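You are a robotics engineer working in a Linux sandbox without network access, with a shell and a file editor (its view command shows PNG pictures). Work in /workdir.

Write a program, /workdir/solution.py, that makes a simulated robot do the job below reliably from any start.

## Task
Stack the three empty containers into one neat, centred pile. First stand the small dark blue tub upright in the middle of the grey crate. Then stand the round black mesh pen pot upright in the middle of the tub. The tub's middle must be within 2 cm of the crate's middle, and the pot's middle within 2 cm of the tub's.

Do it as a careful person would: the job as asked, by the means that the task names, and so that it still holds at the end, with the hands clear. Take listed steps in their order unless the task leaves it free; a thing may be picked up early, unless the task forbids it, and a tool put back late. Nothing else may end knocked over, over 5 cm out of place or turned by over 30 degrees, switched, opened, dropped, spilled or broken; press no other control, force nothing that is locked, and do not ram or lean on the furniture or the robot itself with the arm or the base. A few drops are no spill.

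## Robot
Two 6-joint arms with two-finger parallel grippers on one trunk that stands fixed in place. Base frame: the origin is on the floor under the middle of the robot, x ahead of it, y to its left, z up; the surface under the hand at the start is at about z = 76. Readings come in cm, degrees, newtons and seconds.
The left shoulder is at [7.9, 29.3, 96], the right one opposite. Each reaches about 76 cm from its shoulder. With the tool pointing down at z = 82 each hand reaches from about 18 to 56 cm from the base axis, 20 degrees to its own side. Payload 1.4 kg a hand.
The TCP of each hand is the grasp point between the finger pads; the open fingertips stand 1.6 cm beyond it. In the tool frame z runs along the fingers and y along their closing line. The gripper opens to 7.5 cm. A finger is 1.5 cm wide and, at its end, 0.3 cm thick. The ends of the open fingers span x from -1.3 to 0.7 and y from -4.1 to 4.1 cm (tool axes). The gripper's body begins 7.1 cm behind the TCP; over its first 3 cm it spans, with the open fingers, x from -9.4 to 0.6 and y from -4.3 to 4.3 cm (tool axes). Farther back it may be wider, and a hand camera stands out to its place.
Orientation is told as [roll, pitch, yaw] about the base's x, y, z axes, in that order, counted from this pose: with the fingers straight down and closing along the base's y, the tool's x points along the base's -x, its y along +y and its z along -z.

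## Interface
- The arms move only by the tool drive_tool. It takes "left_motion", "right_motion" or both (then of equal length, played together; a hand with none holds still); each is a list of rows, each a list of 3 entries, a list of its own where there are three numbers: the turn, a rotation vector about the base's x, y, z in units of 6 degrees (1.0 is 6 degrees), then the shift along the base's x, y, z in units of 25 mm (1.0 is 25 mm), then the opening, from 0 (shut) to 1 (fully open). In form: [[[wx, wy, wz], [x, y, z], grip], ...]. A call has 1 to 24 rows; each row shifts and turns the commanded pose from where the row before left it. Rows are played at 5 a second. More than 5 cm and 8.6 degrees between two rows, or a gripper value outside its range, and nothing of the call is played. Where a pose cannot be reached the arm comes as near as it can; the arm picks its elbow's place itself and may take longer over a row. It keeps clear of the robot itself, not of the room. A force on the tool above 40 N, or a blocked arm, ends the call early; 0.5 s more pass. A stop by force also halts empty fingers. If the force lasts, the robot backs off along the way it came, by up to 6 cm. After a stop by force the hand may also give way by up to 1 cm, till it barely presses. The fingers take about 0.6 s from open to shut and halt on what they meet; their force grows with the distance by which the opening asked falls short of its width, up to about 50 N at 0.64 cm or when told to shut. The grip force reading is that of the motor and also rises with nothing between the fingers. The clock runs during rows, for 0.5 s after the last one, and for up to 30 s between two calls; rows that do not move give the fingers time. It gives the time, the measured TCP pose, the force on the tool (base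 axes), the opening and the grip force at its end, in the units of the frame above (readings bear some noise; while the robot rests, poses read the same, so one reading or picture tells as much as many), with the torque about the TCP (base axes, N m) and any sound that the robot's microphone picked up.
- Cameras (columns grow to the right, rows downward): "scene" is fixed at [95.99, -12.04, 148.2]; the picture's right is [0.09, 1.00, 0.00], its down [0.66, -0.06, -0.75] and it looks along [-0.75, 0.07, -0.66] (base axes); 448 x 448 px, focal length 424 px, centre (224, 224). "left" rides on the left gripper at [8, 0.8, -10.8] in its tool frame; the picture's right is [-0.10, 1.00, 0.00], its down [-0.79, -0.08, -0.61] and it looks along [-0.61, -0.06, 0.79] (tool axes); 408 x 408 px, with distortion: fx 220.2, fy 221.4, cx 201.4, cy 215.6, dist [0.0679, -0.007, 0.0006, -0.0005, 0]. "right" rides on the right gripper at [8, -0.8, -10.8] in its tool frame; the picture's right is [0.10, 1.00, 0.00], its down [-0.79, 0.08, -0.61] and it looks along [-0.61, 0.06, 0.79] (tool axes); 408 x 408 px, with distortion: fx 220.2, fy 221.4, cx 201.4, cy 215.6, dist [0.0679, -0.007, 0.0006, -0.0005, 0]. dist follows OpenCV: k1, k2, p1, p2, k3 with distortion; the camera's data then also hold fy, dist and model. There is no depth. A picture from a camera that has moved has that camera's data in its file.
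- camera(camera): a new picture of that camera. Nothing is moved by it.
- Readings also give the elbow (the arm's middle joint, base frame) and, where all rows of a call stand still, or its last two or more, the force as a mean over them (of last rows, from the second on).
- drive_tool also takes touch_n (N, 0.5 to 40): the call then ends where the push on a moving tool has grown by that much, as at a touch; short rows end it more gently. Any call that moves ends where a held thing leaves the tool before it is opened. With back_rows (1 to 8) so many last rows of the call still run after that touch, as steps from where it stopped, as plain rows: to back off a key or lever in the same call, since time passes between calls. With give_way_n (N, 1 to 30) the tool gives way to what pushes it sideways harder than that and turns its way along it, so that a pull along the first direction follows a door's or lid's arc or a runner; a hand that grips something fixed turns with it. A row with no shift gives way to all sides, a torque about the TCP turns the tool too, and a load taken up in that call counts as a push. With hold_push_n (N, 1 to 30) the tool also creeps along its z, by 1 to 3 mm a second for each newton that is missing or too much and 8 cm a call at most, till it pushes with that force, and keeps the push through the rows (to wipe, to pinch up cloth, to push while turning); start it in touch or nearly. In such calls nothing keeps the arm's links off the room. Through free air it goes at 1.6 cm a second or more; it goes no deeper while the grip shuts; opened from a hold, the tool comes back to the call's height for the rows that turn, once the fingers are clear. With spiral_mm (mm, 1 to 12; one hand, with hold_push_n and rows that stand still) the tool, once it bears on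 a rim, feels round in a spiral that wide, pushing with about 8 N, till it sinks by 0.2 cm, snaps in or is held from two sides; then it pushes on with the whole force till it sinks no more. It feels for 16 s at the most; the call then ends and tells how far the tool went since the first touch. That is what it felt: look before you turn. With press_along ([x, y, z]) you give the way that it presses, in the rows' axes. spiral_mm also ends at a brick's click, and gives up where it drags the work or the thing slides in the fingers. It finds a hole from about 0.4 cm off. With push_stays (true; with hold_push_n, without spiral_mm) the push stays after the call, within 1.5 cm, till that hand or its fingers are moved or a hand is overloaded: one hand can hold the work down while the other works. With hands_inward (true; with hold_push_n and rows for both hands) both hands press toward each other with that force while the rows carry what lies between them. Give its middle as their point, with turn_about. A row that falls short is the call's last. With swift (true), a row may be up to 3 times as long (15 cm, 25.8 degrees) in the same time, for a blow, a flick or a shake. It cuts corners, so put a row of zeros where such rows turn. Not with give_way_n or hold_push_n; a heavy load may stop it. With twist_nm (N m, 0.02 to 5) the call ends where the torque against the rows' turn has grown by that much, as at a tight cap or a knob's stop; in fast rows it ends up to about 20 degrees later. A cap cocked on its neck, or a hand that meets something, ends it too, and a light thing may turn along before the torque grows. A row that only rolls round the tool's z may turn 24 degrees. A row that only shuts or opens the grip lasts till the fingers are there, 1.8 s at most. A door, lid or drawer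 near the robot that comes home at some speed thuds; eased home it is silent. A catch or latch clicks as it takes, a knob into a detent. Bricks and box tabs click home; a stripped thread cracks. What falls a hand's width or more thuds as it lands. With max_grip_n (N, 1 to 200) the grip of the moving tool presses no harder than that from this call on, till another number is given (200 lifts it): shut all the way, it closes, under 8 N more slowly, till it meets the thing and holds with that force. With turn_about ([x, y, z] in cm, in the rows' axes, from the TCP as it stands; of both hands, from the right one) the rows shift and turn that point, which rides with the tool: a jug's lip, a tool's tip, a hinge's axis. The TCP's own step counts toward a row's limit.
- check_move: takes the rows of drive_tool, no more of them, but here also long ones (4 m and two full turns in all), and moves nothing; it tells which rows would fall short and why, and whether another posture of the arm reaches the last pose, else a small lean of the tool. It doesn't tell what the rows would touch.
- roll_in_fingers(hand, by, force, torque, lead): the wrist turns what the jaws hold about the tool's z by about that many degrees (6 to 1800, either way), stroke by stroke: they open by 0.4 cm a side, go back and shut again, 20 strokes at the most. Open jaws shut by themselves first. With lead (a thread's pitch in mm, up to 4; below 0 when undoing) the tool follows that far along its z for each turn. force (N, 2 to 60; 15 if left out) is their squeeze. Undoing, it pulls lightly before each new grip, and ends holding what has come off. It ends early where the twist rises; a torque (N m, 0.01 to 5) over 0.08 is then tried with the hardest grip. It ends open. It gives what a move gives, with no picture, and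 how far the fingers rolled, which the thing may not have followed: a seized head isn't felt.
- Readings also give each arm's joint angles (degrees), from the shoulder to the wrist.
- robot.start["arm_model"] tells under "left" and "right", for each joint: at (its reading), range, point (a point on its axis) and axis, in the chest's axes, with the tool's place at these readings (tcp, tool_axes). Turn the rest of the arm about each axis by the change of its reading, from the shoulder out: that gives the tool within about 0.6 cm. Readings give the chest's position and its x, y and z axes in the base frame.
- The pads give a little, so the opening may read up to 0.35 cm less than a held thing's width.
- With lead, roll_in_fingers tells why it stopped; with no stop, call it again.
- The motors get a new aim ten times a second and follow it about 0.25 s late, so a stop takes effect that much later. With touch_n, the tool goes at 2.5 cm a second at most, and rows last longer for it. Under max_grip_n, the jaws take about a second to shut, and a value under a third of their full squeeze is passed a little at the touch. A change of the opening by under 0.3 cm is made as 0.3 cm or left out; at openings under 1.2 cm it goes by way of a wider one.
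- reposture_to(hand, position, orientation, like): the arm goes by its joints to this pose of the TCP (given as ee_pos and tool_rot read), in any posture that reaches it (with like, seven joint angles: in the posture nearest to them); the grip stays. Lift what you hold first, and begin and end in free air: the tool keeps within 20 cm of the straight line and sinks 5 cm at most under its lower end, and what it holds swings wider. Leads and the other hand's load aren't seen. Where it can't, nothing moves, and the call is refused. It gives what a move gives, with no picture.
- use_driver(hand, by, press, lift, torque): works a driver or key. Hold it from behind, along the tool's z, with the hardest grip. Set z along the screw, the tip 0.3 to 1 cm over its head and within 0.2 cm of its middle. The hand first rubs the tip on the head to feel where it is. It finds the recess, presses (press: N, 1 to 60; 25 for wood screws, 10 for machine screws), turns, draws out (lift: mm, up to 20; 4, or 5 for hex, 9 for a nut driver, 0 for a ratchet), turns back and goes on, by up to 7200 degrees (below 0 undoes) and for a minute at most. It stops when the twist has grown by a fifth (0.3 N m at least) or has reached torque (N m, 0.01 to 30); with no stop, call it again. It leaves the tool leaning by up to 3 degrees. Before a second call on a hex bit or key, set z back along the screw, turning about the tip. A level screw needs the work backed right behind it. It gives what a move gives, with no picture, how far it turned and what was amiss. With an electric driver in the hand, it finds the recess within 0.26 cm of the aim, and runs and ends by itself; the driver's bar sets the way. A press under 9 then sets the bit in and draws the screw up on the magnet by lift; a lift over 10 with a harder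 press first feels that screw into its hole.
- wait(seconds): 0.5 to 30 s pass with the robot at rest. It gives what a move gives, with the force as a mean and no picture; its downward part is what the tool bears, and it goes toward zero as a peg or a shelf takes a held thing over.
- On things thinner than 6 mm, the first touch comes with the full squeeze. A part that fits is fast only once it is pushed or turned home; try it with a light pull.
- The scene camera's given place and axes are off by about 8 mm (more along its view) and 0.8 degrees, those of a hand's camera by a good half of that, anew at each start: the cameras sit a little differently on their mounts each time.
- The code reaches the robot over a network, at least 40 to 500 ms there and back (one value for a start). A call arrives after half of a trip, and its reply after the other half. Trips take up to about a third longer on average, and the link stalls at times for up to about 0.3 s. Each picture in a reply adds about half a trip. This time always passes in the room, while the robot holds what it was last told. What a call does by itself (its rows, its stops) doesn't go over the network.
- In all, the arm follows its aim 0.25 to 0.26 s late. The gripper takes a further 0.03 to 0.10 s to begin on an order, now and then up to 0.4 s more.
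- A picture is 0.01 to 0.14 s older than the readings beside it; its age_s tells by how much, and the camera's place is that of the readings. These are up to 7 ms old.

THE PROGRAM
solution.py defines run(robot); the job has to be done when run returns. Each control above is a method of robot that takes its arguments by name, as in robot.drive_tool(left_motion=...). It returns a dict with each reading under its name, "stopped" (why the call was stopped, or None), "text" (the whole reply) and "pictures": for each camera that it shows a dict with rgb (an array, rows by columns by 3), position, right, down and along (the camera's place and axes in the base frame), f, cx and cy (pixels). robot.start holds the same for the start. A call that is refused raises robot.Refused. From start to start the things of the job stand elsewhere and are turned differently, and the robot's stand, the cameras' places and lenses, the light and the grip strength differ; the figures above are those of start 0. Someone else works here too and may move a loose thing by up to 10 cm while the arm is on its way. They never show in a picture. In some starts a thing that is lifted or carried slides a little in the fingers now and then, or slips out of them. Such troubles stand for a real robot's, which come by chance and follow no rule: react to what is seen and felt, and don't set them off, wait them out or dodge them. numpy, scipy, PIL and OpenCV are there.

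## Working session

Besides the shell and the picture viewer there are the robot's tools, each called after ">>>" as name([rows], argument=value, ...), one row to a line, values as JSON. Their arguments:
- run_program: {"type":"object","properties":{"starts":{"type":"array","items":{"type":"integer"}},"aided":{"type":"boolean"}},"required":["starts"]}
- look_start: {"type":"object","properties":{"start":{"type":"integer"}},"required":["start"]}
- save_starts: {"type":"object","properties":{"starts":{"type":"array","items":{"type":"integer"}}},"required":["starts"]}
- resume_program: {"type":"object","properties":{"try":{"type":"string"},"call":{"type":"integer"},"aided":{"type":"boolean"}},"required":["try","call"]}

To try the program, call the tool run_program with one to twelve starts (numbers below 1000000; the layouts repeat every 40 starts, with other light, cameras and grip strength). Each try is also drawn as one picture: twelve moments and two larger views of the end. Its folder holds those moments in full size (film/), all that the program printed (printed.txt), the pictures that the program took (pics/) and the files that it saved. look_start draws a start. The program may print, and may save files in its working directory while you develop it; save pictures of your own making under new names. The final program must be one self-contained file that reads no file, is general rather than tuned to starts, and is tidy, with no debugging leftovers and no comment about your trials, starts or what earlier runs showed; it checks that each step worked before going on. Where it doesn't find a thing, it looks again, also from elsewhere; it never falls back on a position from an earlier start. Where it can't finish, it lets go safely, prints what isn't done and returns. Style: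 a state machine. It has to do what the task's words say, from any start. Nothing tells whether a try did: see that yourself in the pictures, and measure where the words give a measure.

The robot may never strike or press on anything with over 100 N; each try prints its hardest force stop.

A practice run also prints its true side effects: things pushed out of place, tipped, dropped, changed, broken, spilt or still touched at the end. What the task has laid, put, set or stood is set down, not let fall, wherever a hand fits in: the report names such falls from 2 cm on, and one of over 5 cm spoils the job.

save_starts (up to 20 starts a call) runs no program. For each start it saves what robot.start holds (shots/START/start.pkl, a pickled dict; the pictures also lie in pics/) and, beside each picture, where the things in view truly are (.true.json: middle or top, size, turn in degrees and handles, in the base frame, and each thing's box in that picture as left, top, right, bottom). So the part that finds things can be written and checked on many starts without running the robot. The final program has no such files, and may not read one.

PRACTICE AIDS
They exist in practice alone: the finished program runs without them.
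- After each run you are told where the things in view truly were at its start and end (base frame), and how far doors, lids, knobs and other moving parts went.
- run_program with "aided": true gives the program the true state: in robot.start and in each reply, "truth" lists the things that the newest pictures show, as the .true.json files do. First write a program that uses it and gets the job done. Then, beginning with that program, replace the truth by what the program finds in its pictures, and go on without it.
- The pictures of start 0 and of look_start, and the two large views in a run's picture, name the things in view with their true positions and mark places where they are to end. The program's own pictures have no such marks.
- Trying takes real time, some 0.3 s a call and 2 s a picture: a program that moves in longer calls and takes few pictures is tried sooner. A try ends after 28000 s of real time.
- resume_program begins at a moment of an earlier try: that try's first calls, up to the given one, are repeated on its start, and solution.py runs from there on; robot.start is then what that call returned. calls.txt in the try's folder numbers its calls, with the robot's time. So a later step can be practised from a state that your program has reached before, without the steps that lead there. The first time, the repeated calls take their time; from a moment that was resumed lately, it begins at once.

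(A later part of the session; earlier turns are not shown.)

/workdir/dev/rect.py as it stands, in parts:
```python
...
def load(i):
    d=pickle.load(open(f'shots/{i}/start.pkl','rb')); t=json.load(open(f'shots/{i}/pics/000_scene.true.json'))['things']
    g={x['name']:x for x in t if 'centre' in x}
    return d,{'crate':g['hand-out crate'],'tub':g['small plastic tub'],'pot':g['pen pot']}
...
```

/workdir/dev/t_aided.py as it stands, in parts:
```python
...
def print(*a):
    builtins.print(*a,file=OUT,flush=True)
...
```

View /workdir/pics/m3.png

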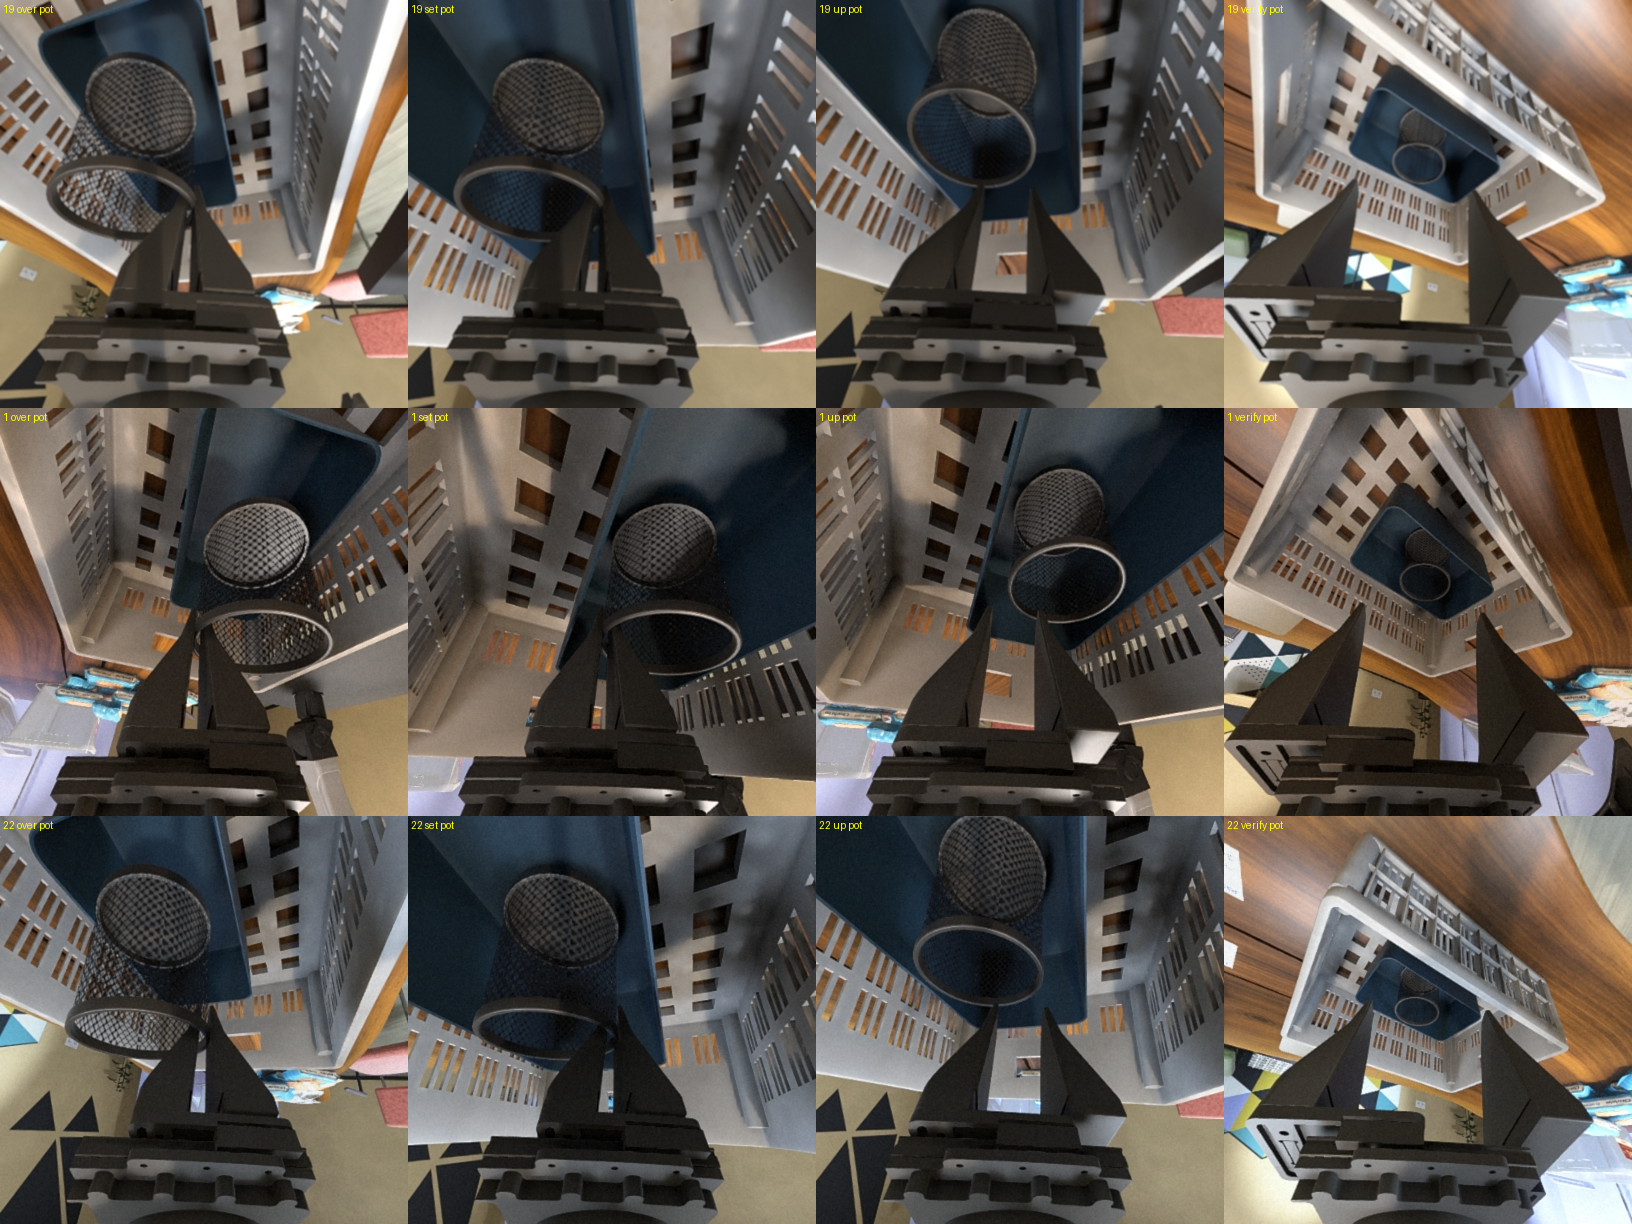

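```bash
cd /workdir; sed -n '/^hover2 left/,/^pre right/p' runs/005_start1/dbg.txt | cut -c1-150;  grep -E "look (pre3|down|lift) pot" runs/005_start1/dbg.txt | cut -c1-100; python3 - <<'E'
import pickle,sys
L=pickle.load(open(f'runs/005_start1/log.pkl','rb'))
for n,k,o in L:
    t={x['name']:x for x in o.get('truth',[]) if 'centre' in x}
    if n=='drive_tool' and 'small plastic tub' in t and 30<o['t']<70: print(o['t'],k['tag'],t['small plastic tub']['centre'],t['small plastic tub']['yaw'],o['left_ee_pos'],o['right_ee_pos'],o['right_tool_rot'])
E
```

```text
hover2 left err [-0.0  0.1 -0.0] [ 0.6 -0.4 -0.1] F [-1.5, 2.0, -0.4] w 0.24 58.0 stop None [] 29.6
  look hover tub [('tub', [42.4, -1.8, 82.9], -92.0, 3), ('pot', [33.0, -32.0, 80.9], -90.0, 0), ('ate', [42.0, -2.0, 84.5], -90.0, 0)]
set left err [ 0.2 -0.2  1.4] [-0.6 -0.7  0.1] F [6.0, -3.3, 5.3] w 0.24 57.9 stop None [] 31.6
set2 left err [ 0.2 -0.3  0.9] [-1.2 -0.4  0.4] F [3.0, -0.4, 11.4] w 0.27 58.2 stop None [] 34.6
  look set tub [('tub', [42.7, -2.2, 81.8], -92.0, 0), ('pot', [33.0, -32.0, 80.9], -90.0, 0), ('ate', [42.0, -2.0, 84.5], -90.0, 0)]
open left err [-0.6  0.8 -3.2] [ 2.8  1.8 -0.7] F [-0.1, 0.2, 0.9] w 2.97 0.1 stop None [] 36.2
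up left err [-0.0  0.1 -0.9] [ 0.5  0.9 -0.0] F [-7.4, 4.6, -2.7] w 2.97 0.1 stop None [] 37.8
  look up tub [('tub', [42.7, -2.2, 81.7], -92.0, 0), ('pot', [33.0, -32.0, 80.9], -90.0, 0), ('ate', [42.0, -2.0, 84.5], -90.0, 0)]
   path 13 -0.47 0.0
watch left err [ 0.2  0.2 -0.4] [ 0.1  0.7 -0.1] F [-3.3, 3.8, -6.3] w 2.97 0.2 stop None [] 41.2
  look verify tub [('tub', [40.8, -1.5, 81.7], -84.0, 0), ('pot', [33.0, -32.0, 80.9], -90.0, 0), ('ate', [42.0, -2.0, 84.5], -90.0, 0)]
   path 12 2.96 0.0
park left err [ 0.1  0.0 -0.1] [ 0.6 -0.4  0.3] F [2.3, -1.2, 2.5] w 7.51 0.0 stop None [] 46.1
plan pot 2.0 [ 36.8 -31.3  85.2  -0.0 -20.0 100.0] [ 44.5  -0.4  86.7   0.0 -20.0 106.0]
   path 12 3.03 0.0
pre right err [-0.2  0.0  0.2] [ 0.0 -0.1 -0.3] F [-1.3, -0.3, 0.1] w 3.0 0.0 stop None [] 53.1
  look pre3 pot [('tub', [40.8, -1.5, 81.7], -84.0, 0), ('pot', [33.0, -32.0, 80.9], -90.0, 0), ('at
  look down pot [('tub', [40.8, -1.5, 81.7], -84.0, 0), ('pot', [33.0, -32.0, 80.9], -90.0, 0), ('at
  look lift pot [('tub', [40.8, -1.5, 81.7], -84.0, 0), ('pot', [33.1, -31.5, 82.9], -96.0, 3), ('at
31.6 hover tub [42.6, -2.2, 81.9] -93.0 [48.29, -2.24, 86.33] [28.1, -31.67, 106.83] [-0.2, -17.8, 0.0]
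32.6 hover tub [42.7, -2.2, 81.8] -92.0 [48.35, -2.34, 86.07] [28.1, -31.67, 106.83] [-0.2, -17.8, 0.0]
33.6 hover tub [42.6, -2.2, 81.8] -92.0 [48.32, -2.27, 85.97] [28.1, -31.67, 106.83] [-0.2, -17.9, 0.0]
34.6 hover tub [42.7, -2.2, 81.8] -92.0 [48.34, -2.31, 85.82] [28.1, -31.67, 106.84] [-0.2, -17.9, 0.0]
36.2 set tub [42.7, -2.2, 81.7] -92.0 [47.51, -1.15, 81.86] [28.1, -31.67, 106.84] [-0.2, -17.9, 0.0]
37.8 set tub [42.7, -2.2, 81.7] -92.0 [47.5, -1.0, 85.97] [28.1, -31.67, 106.85] [-0.2, -17.9, 0.0]
41.2 up tub [40.8, -1.5, 81.7] -84.0 [31.72, 7.49, 105.61] [28.1, -31.68, 106.86] [-0.2, -17.9, 0.0]
42.8 up tub [40.8, -1.5, 81.7] -84.0 [31.7, 7.48, 105.75] [28.1, -31.68, 106.86] [-0.2, -17.9, 0.0]
46.1 verify tub [40.8, -1.5, 81.7] -84.0 [28.15, 31.53, 106.89] [28.08, -31.66, 106.89] [-0.2, -17.9, 0.0]
47.8 verify tub [40.8, -1.5, 81.7] -84.0 [28.15, 31.53, 106.89] [28.08, -31.62, 106.89] [-0.2, -17.9, 0.1]
53.1 verify tub [40.8, -1.5, 81.7] -84.0 [28.13, 31.53, 106.87] [36.53, -31.32, 91.36] [-0.1, -20.0, 99.7]
54.3 pre pot [40.8, -1.5, 81.7] -84.0 [28.13, 31.53, 106.87] [37.0, -31.4, 90.75] [-0.6, -19.9, 99.9]
55.1 pre pot [40.8, -1.5, 81.7] -84.0 [28.13, 31.53, 106.87] [36.69, -31.43, 90.03] [0.2, -20.1, 99.8]
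56.8 pre3 pot [40.8, -1.5, 81.7] -84.0 [28.12, 31.53, 106.86] [36.96, -31.36, 85.65] [-0.5, -19.9, 100.2]
57.6 pre3 pot [40.8, -1.5, 81.7] -84.0 [28.12, 31.53, 106.86] [36.74, -31.32, 85.11] [0.1, -20.1, 100.0]
59.2 down pot [40.8, -1.5, 81.7] -84.0 [28.11, 31.54, 106.86] [36.84, -31.32, 85.09] [-0.1, -20.0, 100.1]
60.4 down pot [40.8, -1.5, 81.7] -84.0 [28.11, 31.54, 106.86] [36.62, -31.34, 86.94] [1.0, -20.3, 99.7]
66.3 lift pot [40.8, -1.5, 81.7] -84.0 [28.07, 31.55, 106.87] [41.94, -12.98, 103.6] [-6.6, -19.7, 93.4]
68.5 lift pot [40.8, -1.5, 81.7] -84.0 [28.07, 31.55, 106.86] [44.4, -4.33, 98.13] [-3.3, -20.3, 101.1]
```

```bash
cd /workdir && ls -la . src dev runs && cat src/a_geom.py src/b_arm.py
```

```text
.:
total 56
drwxr-xr-x  8 agent agent  4096 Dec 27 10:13 .
drwxr-xr-x 22 root  root   4096 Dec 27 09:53 ..
drwxr-xr-x  2 agent agent  4096 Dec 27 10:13 dev
drwxr-xr-x  2 agent agent  4096 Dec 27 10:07 pics
drwxr-xr-x 12 agent agent  4096 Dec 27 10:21 runs
drwxr-xr-x 42 agent agent  4096 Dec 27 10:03 shots
-rw-r--r--  1 agent agent 21124 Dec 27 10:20 solution.py
drwxr-xr-x  2 agent agent  4096 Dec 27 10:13 src
drwxr-xr-x  3 agent agent  4096 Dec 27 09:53 start0

dev:
total 40
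drwxr-xr-x 2 agent agent 4096 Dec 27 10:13 .
drwxr-xr-x 8 agent agent 4096 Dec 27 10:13 ..
-rw-r--r-- 1 agent agent 3328 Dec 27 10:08 kin.py
-rw-r--r-- 1 agent agent  624 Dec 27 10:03 mont.py
-rw-r--r-- 1 agent agent 1123 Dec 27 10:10 rect.py
-rw-r--r-- 1 agent agent  605 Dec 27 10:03 summ.py
-rw-r--r-- 1 agent agent 5004 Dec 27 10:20 t_aided.py
-rw-r--r-- 1 agent agent 5856 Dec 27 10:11 v0.py

runs:
total 48
drwxr-xr-x 12 agent agent 4096 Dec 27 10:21 .
drwxr-xr-x  8 agent agent 4096 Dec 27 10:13 ..
drwxr-xr-x  4 agent agent 4096 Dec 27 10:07 003_start0
drwxr-xr-x  4 agent agent 4096 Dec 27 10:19 004_start14
drwxr-xr-x  4 agent agent 4096 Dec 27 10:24 005_start1
drwxr-xr-x  4 agent agent 4096 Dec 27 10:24 005_start16
drwxr-xr-x  4 agent agent 4096 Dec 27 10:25 005_start19
drwxr-xr-x  4 agent agent 4096 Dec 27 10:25 005_start22
drwxr-xr-x  4 agent agent 4096 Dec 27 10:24 005_start27
drwxr-xr-x  4 agent agent 4096 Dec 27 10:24 005_start37
drwxr-xr-x  4 agent agent 4096 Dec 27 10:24 005_start4
drwxr-xr-x  4 agent agent 4096 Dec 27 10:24 005_start9

src:
total 32
drwxr-xr-x 2 agent agent 4096 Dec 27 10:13 .
drwxr-xr-x 8 agent agent 4096 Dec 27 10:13 ..
-rw-r--r-- 1 agent agent 4730 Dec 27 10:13 a_geom.py
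-rw-r--r-- 1 agent agent 6327 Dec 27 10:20 b_arm.py
-rw-r--r-- 1 agent agent 5063 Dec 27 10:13 c_plan.py
import cv2
import numpy as np
from scipy.optimize import minimize
from scipy.spatial.transform import Rotation

# ------------------------------------------------------------------ geometry (cm, degrees)

TABLE_Z = 76.0
SIDES = ("left", "right")
TOOL_DOWN = np.diag([-1.0, 1.0, -1.0])


def frame(position=(0, 0, 0), axes=np.eye(3)):
    """4 x 4 poses from positions and rotation matrices; leading axes broadcast."""
    position, axes = np.asarray(position, float), np.asarray(axes, float)
    pose = np.zeros(np.broadcast_shapes(position.shape[:-1], axes.shape[:-2]) + (4, 4))
    pose[..., :3, :3], pose[..., :3, 3], pose[..., 3, 3] = axes, position, 1
    return pose


def turn(axis, degrees):
    """Poses that turn about one of the axes x, y, z."""
    i = "xyz".index(axis)
    j, k = (i + 1) % 3, (i + 2) % 3
    angle = np.radians(degrees)
    pose = frame(np.zeros(np.shape(angle) + (3,)))
    pose[..., j, j] = pose[..., k, k] = np.cos(angle)
    pose[..., k, j], pose[..., j, k] = np.sin(angle), -np.sin(angle)
    return pose


def moved(pose, points):
    return points @ np.swapaxes(pose[..., :3, :3], -1, -2) + pose[..., None, :3, 3]


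def raised(pose, height):
    return frame((0, 0, height)) @ pose


def standing(x, y, z, yaw):
    return frame((x, y, z)) @ turn("z", yaw)


def yaw_of(pose):
    return np.degrees(np.arctan2(pose[1, 0], pose[0, 0]))


def tilt_of(pose):
    return np.degrees(np.arccos(np.clip(pose[..., 2, 2], -1, 1)))


def gap_between(a, b):
    """Shift and turn (a rotation vector) that lead from pose a to pose b, in base axes."""
    return b[:3, 3] - a[:3, 3], Rotation.from_matrix(b[:3, :3] @ a[:3, :3].T).as_rotvec(degrees=True)


def tool_pose(coords):
    """Tool poses from x, y, z, roll, pitch, yaw as the robot tells them."""
    c = np.asarray(coords, float)
    return frame(c[..., :3]) @ turn("z", c[..., 5]) @ turn("y", c[..., 4]) @ turn("x", c[..., 3]) @ frame(axes=TOOL_DOWN)


def tool_coords(pose):
    return np.r_[pose[:3, 3], Rotation.from_matrix(pose[:3, :3] @ TOOL_DOWN).as_euler("xyz", degrees=True)]


def outline(half_x, half_y, radius, z, step):
    """Points round a level rounded rectangle, and their outward normals."""
    points, normals = [], []
    for quarter, (out, along) in enumerate([(half_x, half_y), (half_y, half_x)] * 2):
        axes = turn("z", 90 * quarter)[:3, :3]
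        count = round(2 * (along - radius) / step)
        for i in range(count):
            points.append(axes @ (out, ((2 * i + 1) / count - 1) * (along - radius), z))
            normals.append(axes[:, 0])
        count = round(np.pi / 2 * radius / step)
        for i in range(count):
            normal = turn("z", 90 * (i + 0.5) / count)[:3, 0]
            points.append(axes @ ((out - radius, along - radius, z) + radius * normal))
            normals.append(axes @ normal)
    return np.array(points), np.array(normals)


class Container:
    """An open container. Its frame lies under the middle of its foot, x along its length."""

    def __init__(self, name, length, width, height, corner, taper, wall, floor):
        self.name, self.half, self.height = name, np.array([length, width]) / 2, height
        self.corner, self.taper, self.wall, self.floor = corner, taper, wall, floor
        levels = [self.ring(z, step=2.5)[0] for z in np.linspace(0, height, 4)]
        self.balls = np.c_[np.vstack(levels), np.zeros(sum(map(len, levels)))]

    def ring(self, z, inset=0.0, step=1.0):
        inset += self.taper * (1 - z / self.height)
        return outline(*(self.half - inset), self.corner - inset, z, step)

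    def beside_wall(self, points):
        """Level distance of points in its frame from the wall's middle, below 0 inside."""
        x = np.abs(points[..., 0]) - (self.half[0] - self.corner)
        y = np.abs(points[..., 1]) - (self.half[1] - self.corner)
        outside = np.hypot(np.maximum(x, 0), np.maximum(y, 0)) + np.minimum(np.maximum(x, y), 0) - self.corner
        return outside + self.wall / 2 + self.taper * np.clip(1 - points[..., 2] / self.height, 0, 1)

    def distance(self, points):
        """Distance of points in its frame from its walls, below 0 within them."""
        side, above = np.abs(self.beside_wall(points)) - self.wall / 2, points[..., 2] - self.height
        return np.hypot(np.maximum(side, 0), np.maximum(above, 0)) + np.minimum(np.maximum(side, above), 0)

    def middle(self, pose):
        return pose[:3, 3] + pose[:3, 2] * self.height / 2


CRATE = Container("crate", 40.0, 30.0, 17.0, corner=2.0, taper=0.0, wall=1.0, floor=1.2)
TUB = Container("tub", 21.5, 12.7, 9.1, corner=2.0, taper=0.75, wall=0.25, floor=0.3)
POT = Container("pot", 8.0, 8.0, 9.8, corner=4.0, taper=0.0, wall=0.35, floor=0.3)


# ------------------------------------------------------------------ the arms

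FULL_OPENING = 7.5


def hand_balls(opening):
    """Balls (x, y, z, radius) that fill a hand, in its tool frame. The fingertips come first."""
    tips = [(0.2, 1.2, 0.3), (-0.8, 1.2, 0.3), (0.1, -0.4, 0.6), (-1.4, -0.4, 0.6), (0, -2, 1), (-2.3, -2, 1)]
    roots = [(0, -4.5, 1.6), (-4.5, -4.5, 1.6), (0, -7, 2.3), (-4.5, -7, 2.3), (-8.8, -7, 2.3)]
    balls = [(x, s * (opening / 2 + thick - 0.45), z, 0.45) for x, z, thick in tips + roots for s in (-1, 1)]
    balls += [(x, y, -8.5, 1.1) for x in (-0.5, -4.4, -8.3) for y in (-3.4, 0, 3.4)]
    balls += [(-4.4, 0, z, 3.2) for z in (-11, -15, -19)] + [(-8.5, 0, -16.6, 3.5)]
    balls += [(x, 0, -12, 0.9) for x in (0.5, 2.5, 4.5, 6.5)] + [(8.9, y, -12, 1.8) for y in (-0.8, 0.8)]
    return np.array(balls)


TIP_BALLS = 12


class Arm:
    """One arm: its kinematics, its readings and how far they are off."""

    def __init__(self, robot, side):
        self.robot, self.side = robot, side
        model = robot.start["arm_model"][side]
        point, tool = np.array(model["point"]), frame(model["tcp"], np.transpose(model["tool_axes"]))
        self.base = np.r_[point[0, :2], point[1, 2]] + robot.start["chest position"]
        self.shoulder_out = np.linalg.norm(point[1, :2] - point[0, :2])
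        self.upper, self.fore = np.linalg.norm(point[3] - point[1]), np.linalg.norm(point[4] - point[3])
        wrist = point[6] + tool[:3, 2] * (tool[:3, 2] @ (point[5] - point[6]))
        self.neck = np.linalg.norm(wrist - point[4])
        self.wrist = moved(np.linalg.inv(tool), wrist[None])[0]
        self.pitch_limit, self.roll_limit = model["range"][4][1], model["range"][6][1]
        self.shift, self.twist = np.zeros(3), np.eye(3)
        self.grip = 1.0
        self.note(robot.start)
        self.command = self.read

    def note(self, reply):
        self.read = tool_pose(np.r_[reply[self.side + "_ee_pos"], reply[self.side + "_tool_rot"]])
        self.opening = reply[self.side + "_width"]

    @property
    def pose(self):
        """Where the tool is believed to be."""
        return frame(self.read[:3, 3] + self.shift, self.read[:3, :3] @ self.twist)

    def believe(self, pose):
        self.shift, self.twist = pose[:3, 3] - self.read[:3, 3], self.read[:3, :3].T @ pose[:3, :3]

    def as_read(self, poses):
        return frame(poses[..., :3, 3] - self.shift, poses[..., :3, :3] @ self.twist.T)

    def posture(self, poses):
        """For tool poses: the reach to spare (cm, or 3 degrees of a joint for each) and the joints' places."""
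        poses = self.as_read(poses)
        wrist = moved(poses, self.wrist[None])[..., 0, :] - self.base
        radius = np.hypot(wrist[..., 0], wrist[..., 1])
        out, up = wrist * (1, 1, 0) / radius[..., None], np.array([0, 0, 1.0])
        pitch = np.arctan2((poses[..., :3, 2] * out).sum(-1), poses[..., 2, 2]) % (2 * np.pi)
        ahead = radius - self.shoulder_out - self.neck * np.sin(pitch)
        above = wrist[..., 2] - self.neck * np.cos(pitch)
        span = np.hypot(ahead, above)
        bend = np.arccos(np.clip((span**2 - self.upper**2 - self.fore**2) / (2 * self.upper * self.fore), -1, 1))
        lean = np.arctan2(ahead, above) - np.arctan2(self.fore * np.sin(bend), self.upper + self.fore * np.cos(bend))
        wrist_pitch = np.degrees(pitch - lean - bend) - 13.8
        across = np.cos(pitch)[..., None] * out - np.sin(pitch)[..., None] * up
        roll = np.degrees(np.arctan2((poses[..., :3, 1] * across).sum(-1), (poses[..., :3, 0] * across).sum(-1)))
        spare = np.minimum.reduce([self.upper + self.fore - span, radius - 17, span - 18,
                                   (self.pitch_limit - abs(wrist_pitch)) / 3, (self.roll_limit - abs(roll)) / 3])
        shoulder = self.base + self.shoulder_out * out
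        elbow = shoulder + self.upper * (np.sin(lean)[..., None] * out + np.cos(lean)[..., None] * up)
        return spare, (shoulder, elbow, shoulder + ahead[..., None] * out + above[..., None] * up)

    def spare_reach(self, poses):
        return self.posture(poses)[0]

    def link_balls(self):
        """Balls round the upper arm and the forearm, in the base frame."""
        shoulder, elbow, end = self.posture(self.pose)[1]
        places = np.vstack([np.linspace(shoulder - (0, 0, 5), elbow, 8), np.linspace(elbow, end, 7)])
        return np.c_[places, np.full(len(places), 4.8)]

    def follow(self, poses, step=3.5, **options):
        """Drive through the tool poses. Returns why the robot stopped early, or None."""
        return self.command_through(self.as_read(np.array(poses)), step, **options)

    def settle(self, goal, tolerance=0.3, tries=3):
        """Take up what the soft joints leave between the tool and a nearby goal."""
        for _ in range(tries):
            shift, rotation = gap_between(self.pose, goal)
            if np.linalg.norm(shift) < tolerance and np.linalg.norm(rotation) < 4 * tolerance:
                break
            axes = Rotation.from_rotvec(rotation, degrees=True).as_matrix() @ self.command[:3, :3]
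            stopped = self.command_through([frame(self.command[:3, 3] + shift, axes)], 1.0)
            if stopped:
                return stopped
        return None

    def command_through(self, commands, step, **options):
        rows = []
        for command in commands:
            shift, rotation = gap_between(self.command, command)
            count = int(max(1, np.ceil(np.linalg.norm(shift) / step), np.ceil(np.linalg.norm(rotation) / 7.5)))
            rows += [[(rotation / count / 6).tolist(), (shift / count / 2.5).tolist(), self.grip]] * count
            self.command = command
        for first in range(0, len(rows), 24):
            stopped = self.play(rows[first:first + 24], **options)
            if stopped:
                self.command = self.read
                return stopped
        return None

    def set_opening(self, opening):
        self.grip = opening / FULL_OPENING
        return self.play([[[0, 0, 0], [0, 0, 0], self.grip]] * 3)

    def play(self, rows, **options):
        reply = self.robot.drive_tool(**{self.side + "_motion": rows}, **options)
        self.note(reply)
        return reply["stopped"] or next((key for key in reply if "out of reach" in key), None)
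```

```bash
cd /workdir && cat src/c_plan.py dev/t_aided.py
```

```text
# ------------------------------------------------------------------ planning

GRIP_DEPTH = {TUB: 1.2, POT: 0.6}  # how far the TCP goes below the rim
STRADDLE = 3.0  # opening with which the fingers go down on both sides of a wall


def clearances(poses, balls, places, other_balls=None):
    """Room that each ball has at each pose, from the table, the robot's stand and the containers."""
    points = moved(poses, balls[:, :3])
    room = np.minimum(points[..., 2] - TABLE_Z + 1.5, np.maximum(points[..., 0] - 13, points[..., 2] - 93))
    for thing, place in places.items():
        room = np.minimum(room, thing.distance(moved(np.linalg.inv(place), points)))
    if other_balls is not None:
        apart = np.linalg.norm(points[..., None, :] - other_balls[:, :3], axis=-1) - other_balls[:, 3]
        room = np.minimum(room, apart.min(-1))
    return room - balls[:, 3]


def plan_path(arm, goal, balls, places):
    """A smooth path of tool poses to the goal that keeps clear and in reach, and its least margin."""
    ends = np.array([tool_coords(arm.pose), tool_coords(goal)])
    scale = np.array([1, 1, 1, 2.5, 2.5, 5])

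    def margins(coords):
        poses = tool_pose(coords)
        return clearances(poses, balls, places), arm.spare_reach(poses)

    def spread(corners, spacing):
        lengths = np.r_[0, np.cumsum(np.linalg.norm(np.diff(corners / scale, axis=0), axis=1) + 1e-6)]
        stops = np.linspace(0, lengths[-1], int(lengths[-1] / spacing) + 3)
        return np.transpose([np.interp(stops, lengths, column) for column in corners.T])

    def least_margin(path):
        room, spare = margins(spread(path, 0.4))
        return min(room.min(), spare.min() + 0.5)

    def cost(flat):
        inner = flat.reshape(-1, 6)
        nudges = np.vstack([np.zeros(6), 1e-3 * np.eye(6)])
        room, spare = margins((inner + nudges[:, None]) * scale)
        risk = 4 * (np.maximum(3.5 - room, 0) ** 4).sum(-1) ** 0.75 + 6 * np.maximum(2.5 - spare, 0) ** 2
        steps = np.diff(np.vstack([ends[0] / scale, inner, ends[1] / scale]), axis=0)
        slope = 2 * (steps[:-1] - steps[1:]) * 2 + (risk[1:] - risk[0]).T / 1e-3
        return 2 * (steps**2).sum() + risk[0].sum(), slope.ravel()

    room, spare = margins(ends)
    at_ends = min(room.min(), spare.min() + 0.5, 3.0)
    best, best_margin = spread(ends, 2.5), least_margin(ends)
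    lowest = (moved(tool_pose(ends), balls[:, :3])[..., 2] - balls[:, 3]).min(-1)
    top = max([TABLE_Z] + [place[2, 3] + thing.height for thing, place in places.items()])
    for height in (0, top + 3, top + 7):
        if best_margin > at_ends - 0.3:
            break
        over = ends + np.maximum(height - lowest, 0)[:, None] * np.eye(6)[2]
        first = spread(np.array([ends[0], over[0], over[1], ends[1]]), 2.0)
        if margins(spread(first, 0.4))[0].min() < min(at_ends, 0.5) - 0.2 and height < top + 7:
            continue
        found = minimize(cost, (first[1:-1] / scale).ravel(), jac=True, method="L-BFGS-B", options={"maxiter": 80})
        path = np.vstack([ends[0], found.x.reshape(-1, 6) * scale, ends[1]])
        if least_margin(path) > best_margin:
            best, best_margin = path, least_margin(path)
    return tool_pose(best[1:]), best_margin


def wall_grips(thing):
    """Tool poses in the thing's frame that pinch its wall, and how awkward each is."""
    if thing is POT:
        spots = [(bearing, thing.half[0], 0, 0) for bearing in range(0, 360, 10)]
    else:
        spots = [(bearing, thing.half[1], along, 0.06 * abs(along)) for bearing in (0, 180) for along in range(-6, 7, 2)]
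        spots += [(bearing, thing.half[0], 0, 0.7) for bearing in (90, 270)]
    draft = np.degrees(np.arctan2(thing.taper, thing.height))
    grips, costs = [], []
    for bearing, out, along, cost in spots:
        wall = turn("z", bearing) @ frame((along, out - thing.wall / 2, thing.height)) @ turn("x", -draft)
        for facing in (0, 180):
            for tilt in range(0, 41, 5):
                hand = turn("z", facing) @ turn("y", -tilt) @ frame(axes=TOOL_DOWN)
                grips.append(wall @ frame((0, 0, -GRIP_DEPTH[thing])) @ hand)
                costs.append(cost + 0.006 * abs(tilt - 20))
    return np.array(grips), np.array(costs)


def grip_margins(arm, thing, place, grips, others):
    """For each grip of the thing at that place: the least room or reach to spare on the way in and out."""
    balls, margin = hand_balls(STRADDLE), np.full(len(grips), 3.0)
    for height in (0, 2.5, 5):
        poses = raised(place @ grips, height)
        margin = np.minimum(margin, arm.spare_reach(poses) + 0.25 * height)
        usable = margin > -1
        if usable.any():
            room = np.minimum(clearances(poses[usable], balls[TIP_BALLS:], others).min(-1),
                              clearances(poses[usable], balls[:TIP_BALLS], others).min(-1) + 1.5)
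            room = np.minimum(room, clearances(poses[usable], balls[-6:], {thing: place}).min(-1) + 1.5)
            margin[usable] = np.minimum(margin[usable], room)
    return margin


import pickle, time, builtins
OUT=None
def print(*a):
    builtins.print(*a,file=OUT,flush=True)
class Rec:
    def __init__(s,r): s.r=r; s.start=r.start; s.log=[('start',{},r.start)]; s.Refused=r.Refused; s.truth=r.start.get('truth'); s.tag=''
    def __getattr__(s,n):
        def f(**k):
            o=getattr(s.r,n)(**k); s.log.append((n,dict(k,tag=s.tag),o)); s.truth=o.get('truth',s.truth); return o
        return f
NAMES={'hand-out crate':CRATE,'small plastic tub':TUB,'pen pot':POT}
def run(robot):
    global OUT
    OUT=open('dbg.txt','w'); robot=Rec(robot)
    try: job(robot)
    finally: pickle.dump(robot.log,open('log.pkl','wb'))
def job(robot):
    np.set_printoptions(precision=1,suppress=True,floatmode='fixed',linewidth=200)
    arms={s:Arm(robot,s) for s in SIDES}; places={}
    def look(tag,*cams):
        robot.tag=tag
        for c in cams:
            robot.camera(camera=c)
            for t in robot.truth:
                if 'centre' in t and t['name'] in NAMES:
                    th=NAMES[t['name']]; places[th]=standing(*t['centre'][:2],t['centre'][2]-th.height/2,t['yaw'])
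        print('  look',tag,[(t['name'][-3:],t['centre'],t['yaw'],t['tilt']) for t in robot.truth if 'centre' in t and t['name'] in NAMES])
    def rep(a,tag,goal,st):
        o=robot.log[-1][2]; print(tag,a.side,'err',*gap_between(goal,a.pose),'F',o[a.side+'_contact_force'],'w',a.opening,o[a.side+'_gripper_force'],'stop',st,[k for k in o if 'reach' in k],o['t'])
    def go(a,goal,tag,balls=None,skip=None):
        t0=time.process_time()
        p,m=plan_path(a,goal,hand_balls(a.opening) if balls is None else balls,{k:v for k,v in places.items() if k is not skip})
        print('   path',len(p),round(m,2),round(time.process_time()-t0,1)); rep(a,tag,goal,a.follow(p)); return p
    def line(a,goal,tag,**k): rep(a,tag,goal,a.follow([goal],**k))
    def settle(a,goal,tag): rep(a,tag,goal,a.settle(goal))
    def transfer(a,thing,grip,goal,other):
        a.set_opening(STRADDLE)
        go(a,raised(places[thing]@grip,6),'pre'); look('pre '+thing.name,a.side)
        g=places[thing]@grip
        go(a,raised(g,5),'pre2'); settle(a,raised(g,5),'pre3'); look('pre3 '+thing.name,a.side); g=places[thing]@grip
        line(a,g,'down',step=1); settle(a,g,'down2'); look('down '+thing.name,a.side)
        rep(a,'close',g,a.set_opening(0))
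        line(a,raised(g,2.5),'lift',step=1); look('lift '+thing.name,a.side,'scene')
        held=np.c_[moved(np.linalg.inv(grip),thing.balls[:,:3]),thing.balls[:,3]]; balls=np.vstack([hand_balls(0.3),held])
        hover=raised(goal@grip,2.5)
        p,m=plan_path(a,hover,balls,{k:v for k,v in places.items() if k is not thing}); print('   carry',len(p),m)
        low=moved(p,held[:,:3])[...,2].min(-1); rim=93 if thing is TUB else 86.3
        k=np.nonzero(low>rim+1.5)[0]
        if len(k):
            rep(a,'over',p[k[-1]],a.follow(p[:k[-1]+1],step=3)); look('over '+thing.name,a.side,'scene'); p=p[k[-1]+1:]
        rep(a,'hover',hover,a.follow(p,step=2)); settle(a,hover,'hover2'); look('hover '+thing.name,a.side,'scene')
        line(a,raised(goal@grip,-.2),'set',step=.5); settle(a,raised(goal@grip,-.2),'set2'); look('set '+thing.name,a.side)
        rep(a,'open',goal@grip,a.set_opening(STRADDLE)); 
        line(a,raised(a.pose,5),'up',step=1.5); look('up '+thing.name,a.side,'scene')
    def watch(a):
        c=places[CRATE][:3,3]; yaw=np.degrees(np.arctan2(*(c-a.base)[1::-1])); d=turn('z',yaw)[:3,0]
        return tool_pose([*(a.base+d*min(37,np.hypot(*(c-a.base)[:2])-14))[:2],106,0,-18,yaw])
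    def park(a): return tool_pose([28,a.base[1]*1.05,107,0,-18,0])
    L,R=arms['left'],arms['right']
    look('start','scene')
    for a in (L,R): go(a,park(a),'park')
    look('survey','scene','left','right')
    rep(R,'empty',R.pose,R.set_opening(0))
    grips,cost=wall_grips(TUB)
    def best(a,thing,grips,cost,src,goals):
        oth={k:v for k,v in places.items() if k is not thing}
        m0=grip_margins(a,thing,src,grips,oth); out=[]
        for g in goals:
            m=np.minimum(np.minimum(m0,grip_margins(a,thing,g,grips,oth)),2)-cost; out.append((m.max(),m.argmax(),g))
        s,i,g=max(out,key=lambda x:x[0]); print('plan',thing.name,round(s,2),tool_coords(src@grips[i]),tool_coords(g@grips[i])); return s,grips[i],g
    for k in range(2):
        goals=[raised(places[CRATE]@turn('z',y),1.2) for y in(0,180)]
        s,grip,goal=best(L,TUB,grips,cost,places[TUB],goals)
        if s>1.2 or k: transfer(L,TUB,grip,goal,R); break
        s,grip,goal=best(L,TUB,grips,cost,places[TUB],[frame((-2,5,0))@places[TUB]]); transfer(L,TUB,grip,goal,R)
    go(L,watch(L),'watch'); L.set_opening(7.5); look('verify tub','left','scene'); go(L,park(L),'park')
    grips,cost=wall_grips(POT)
    goals=[raised(places[TUB]@turn('z',y),.3) for y in range(0,360,10)]
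    s,grip,goal=best(R,POT,grips,cost,places[POT],goals); transfer(R,POT,grip,goal,L)
    go(R,watch(R),'watch'); R.set_opening(7.5); look('verify pot','right','scene')
```

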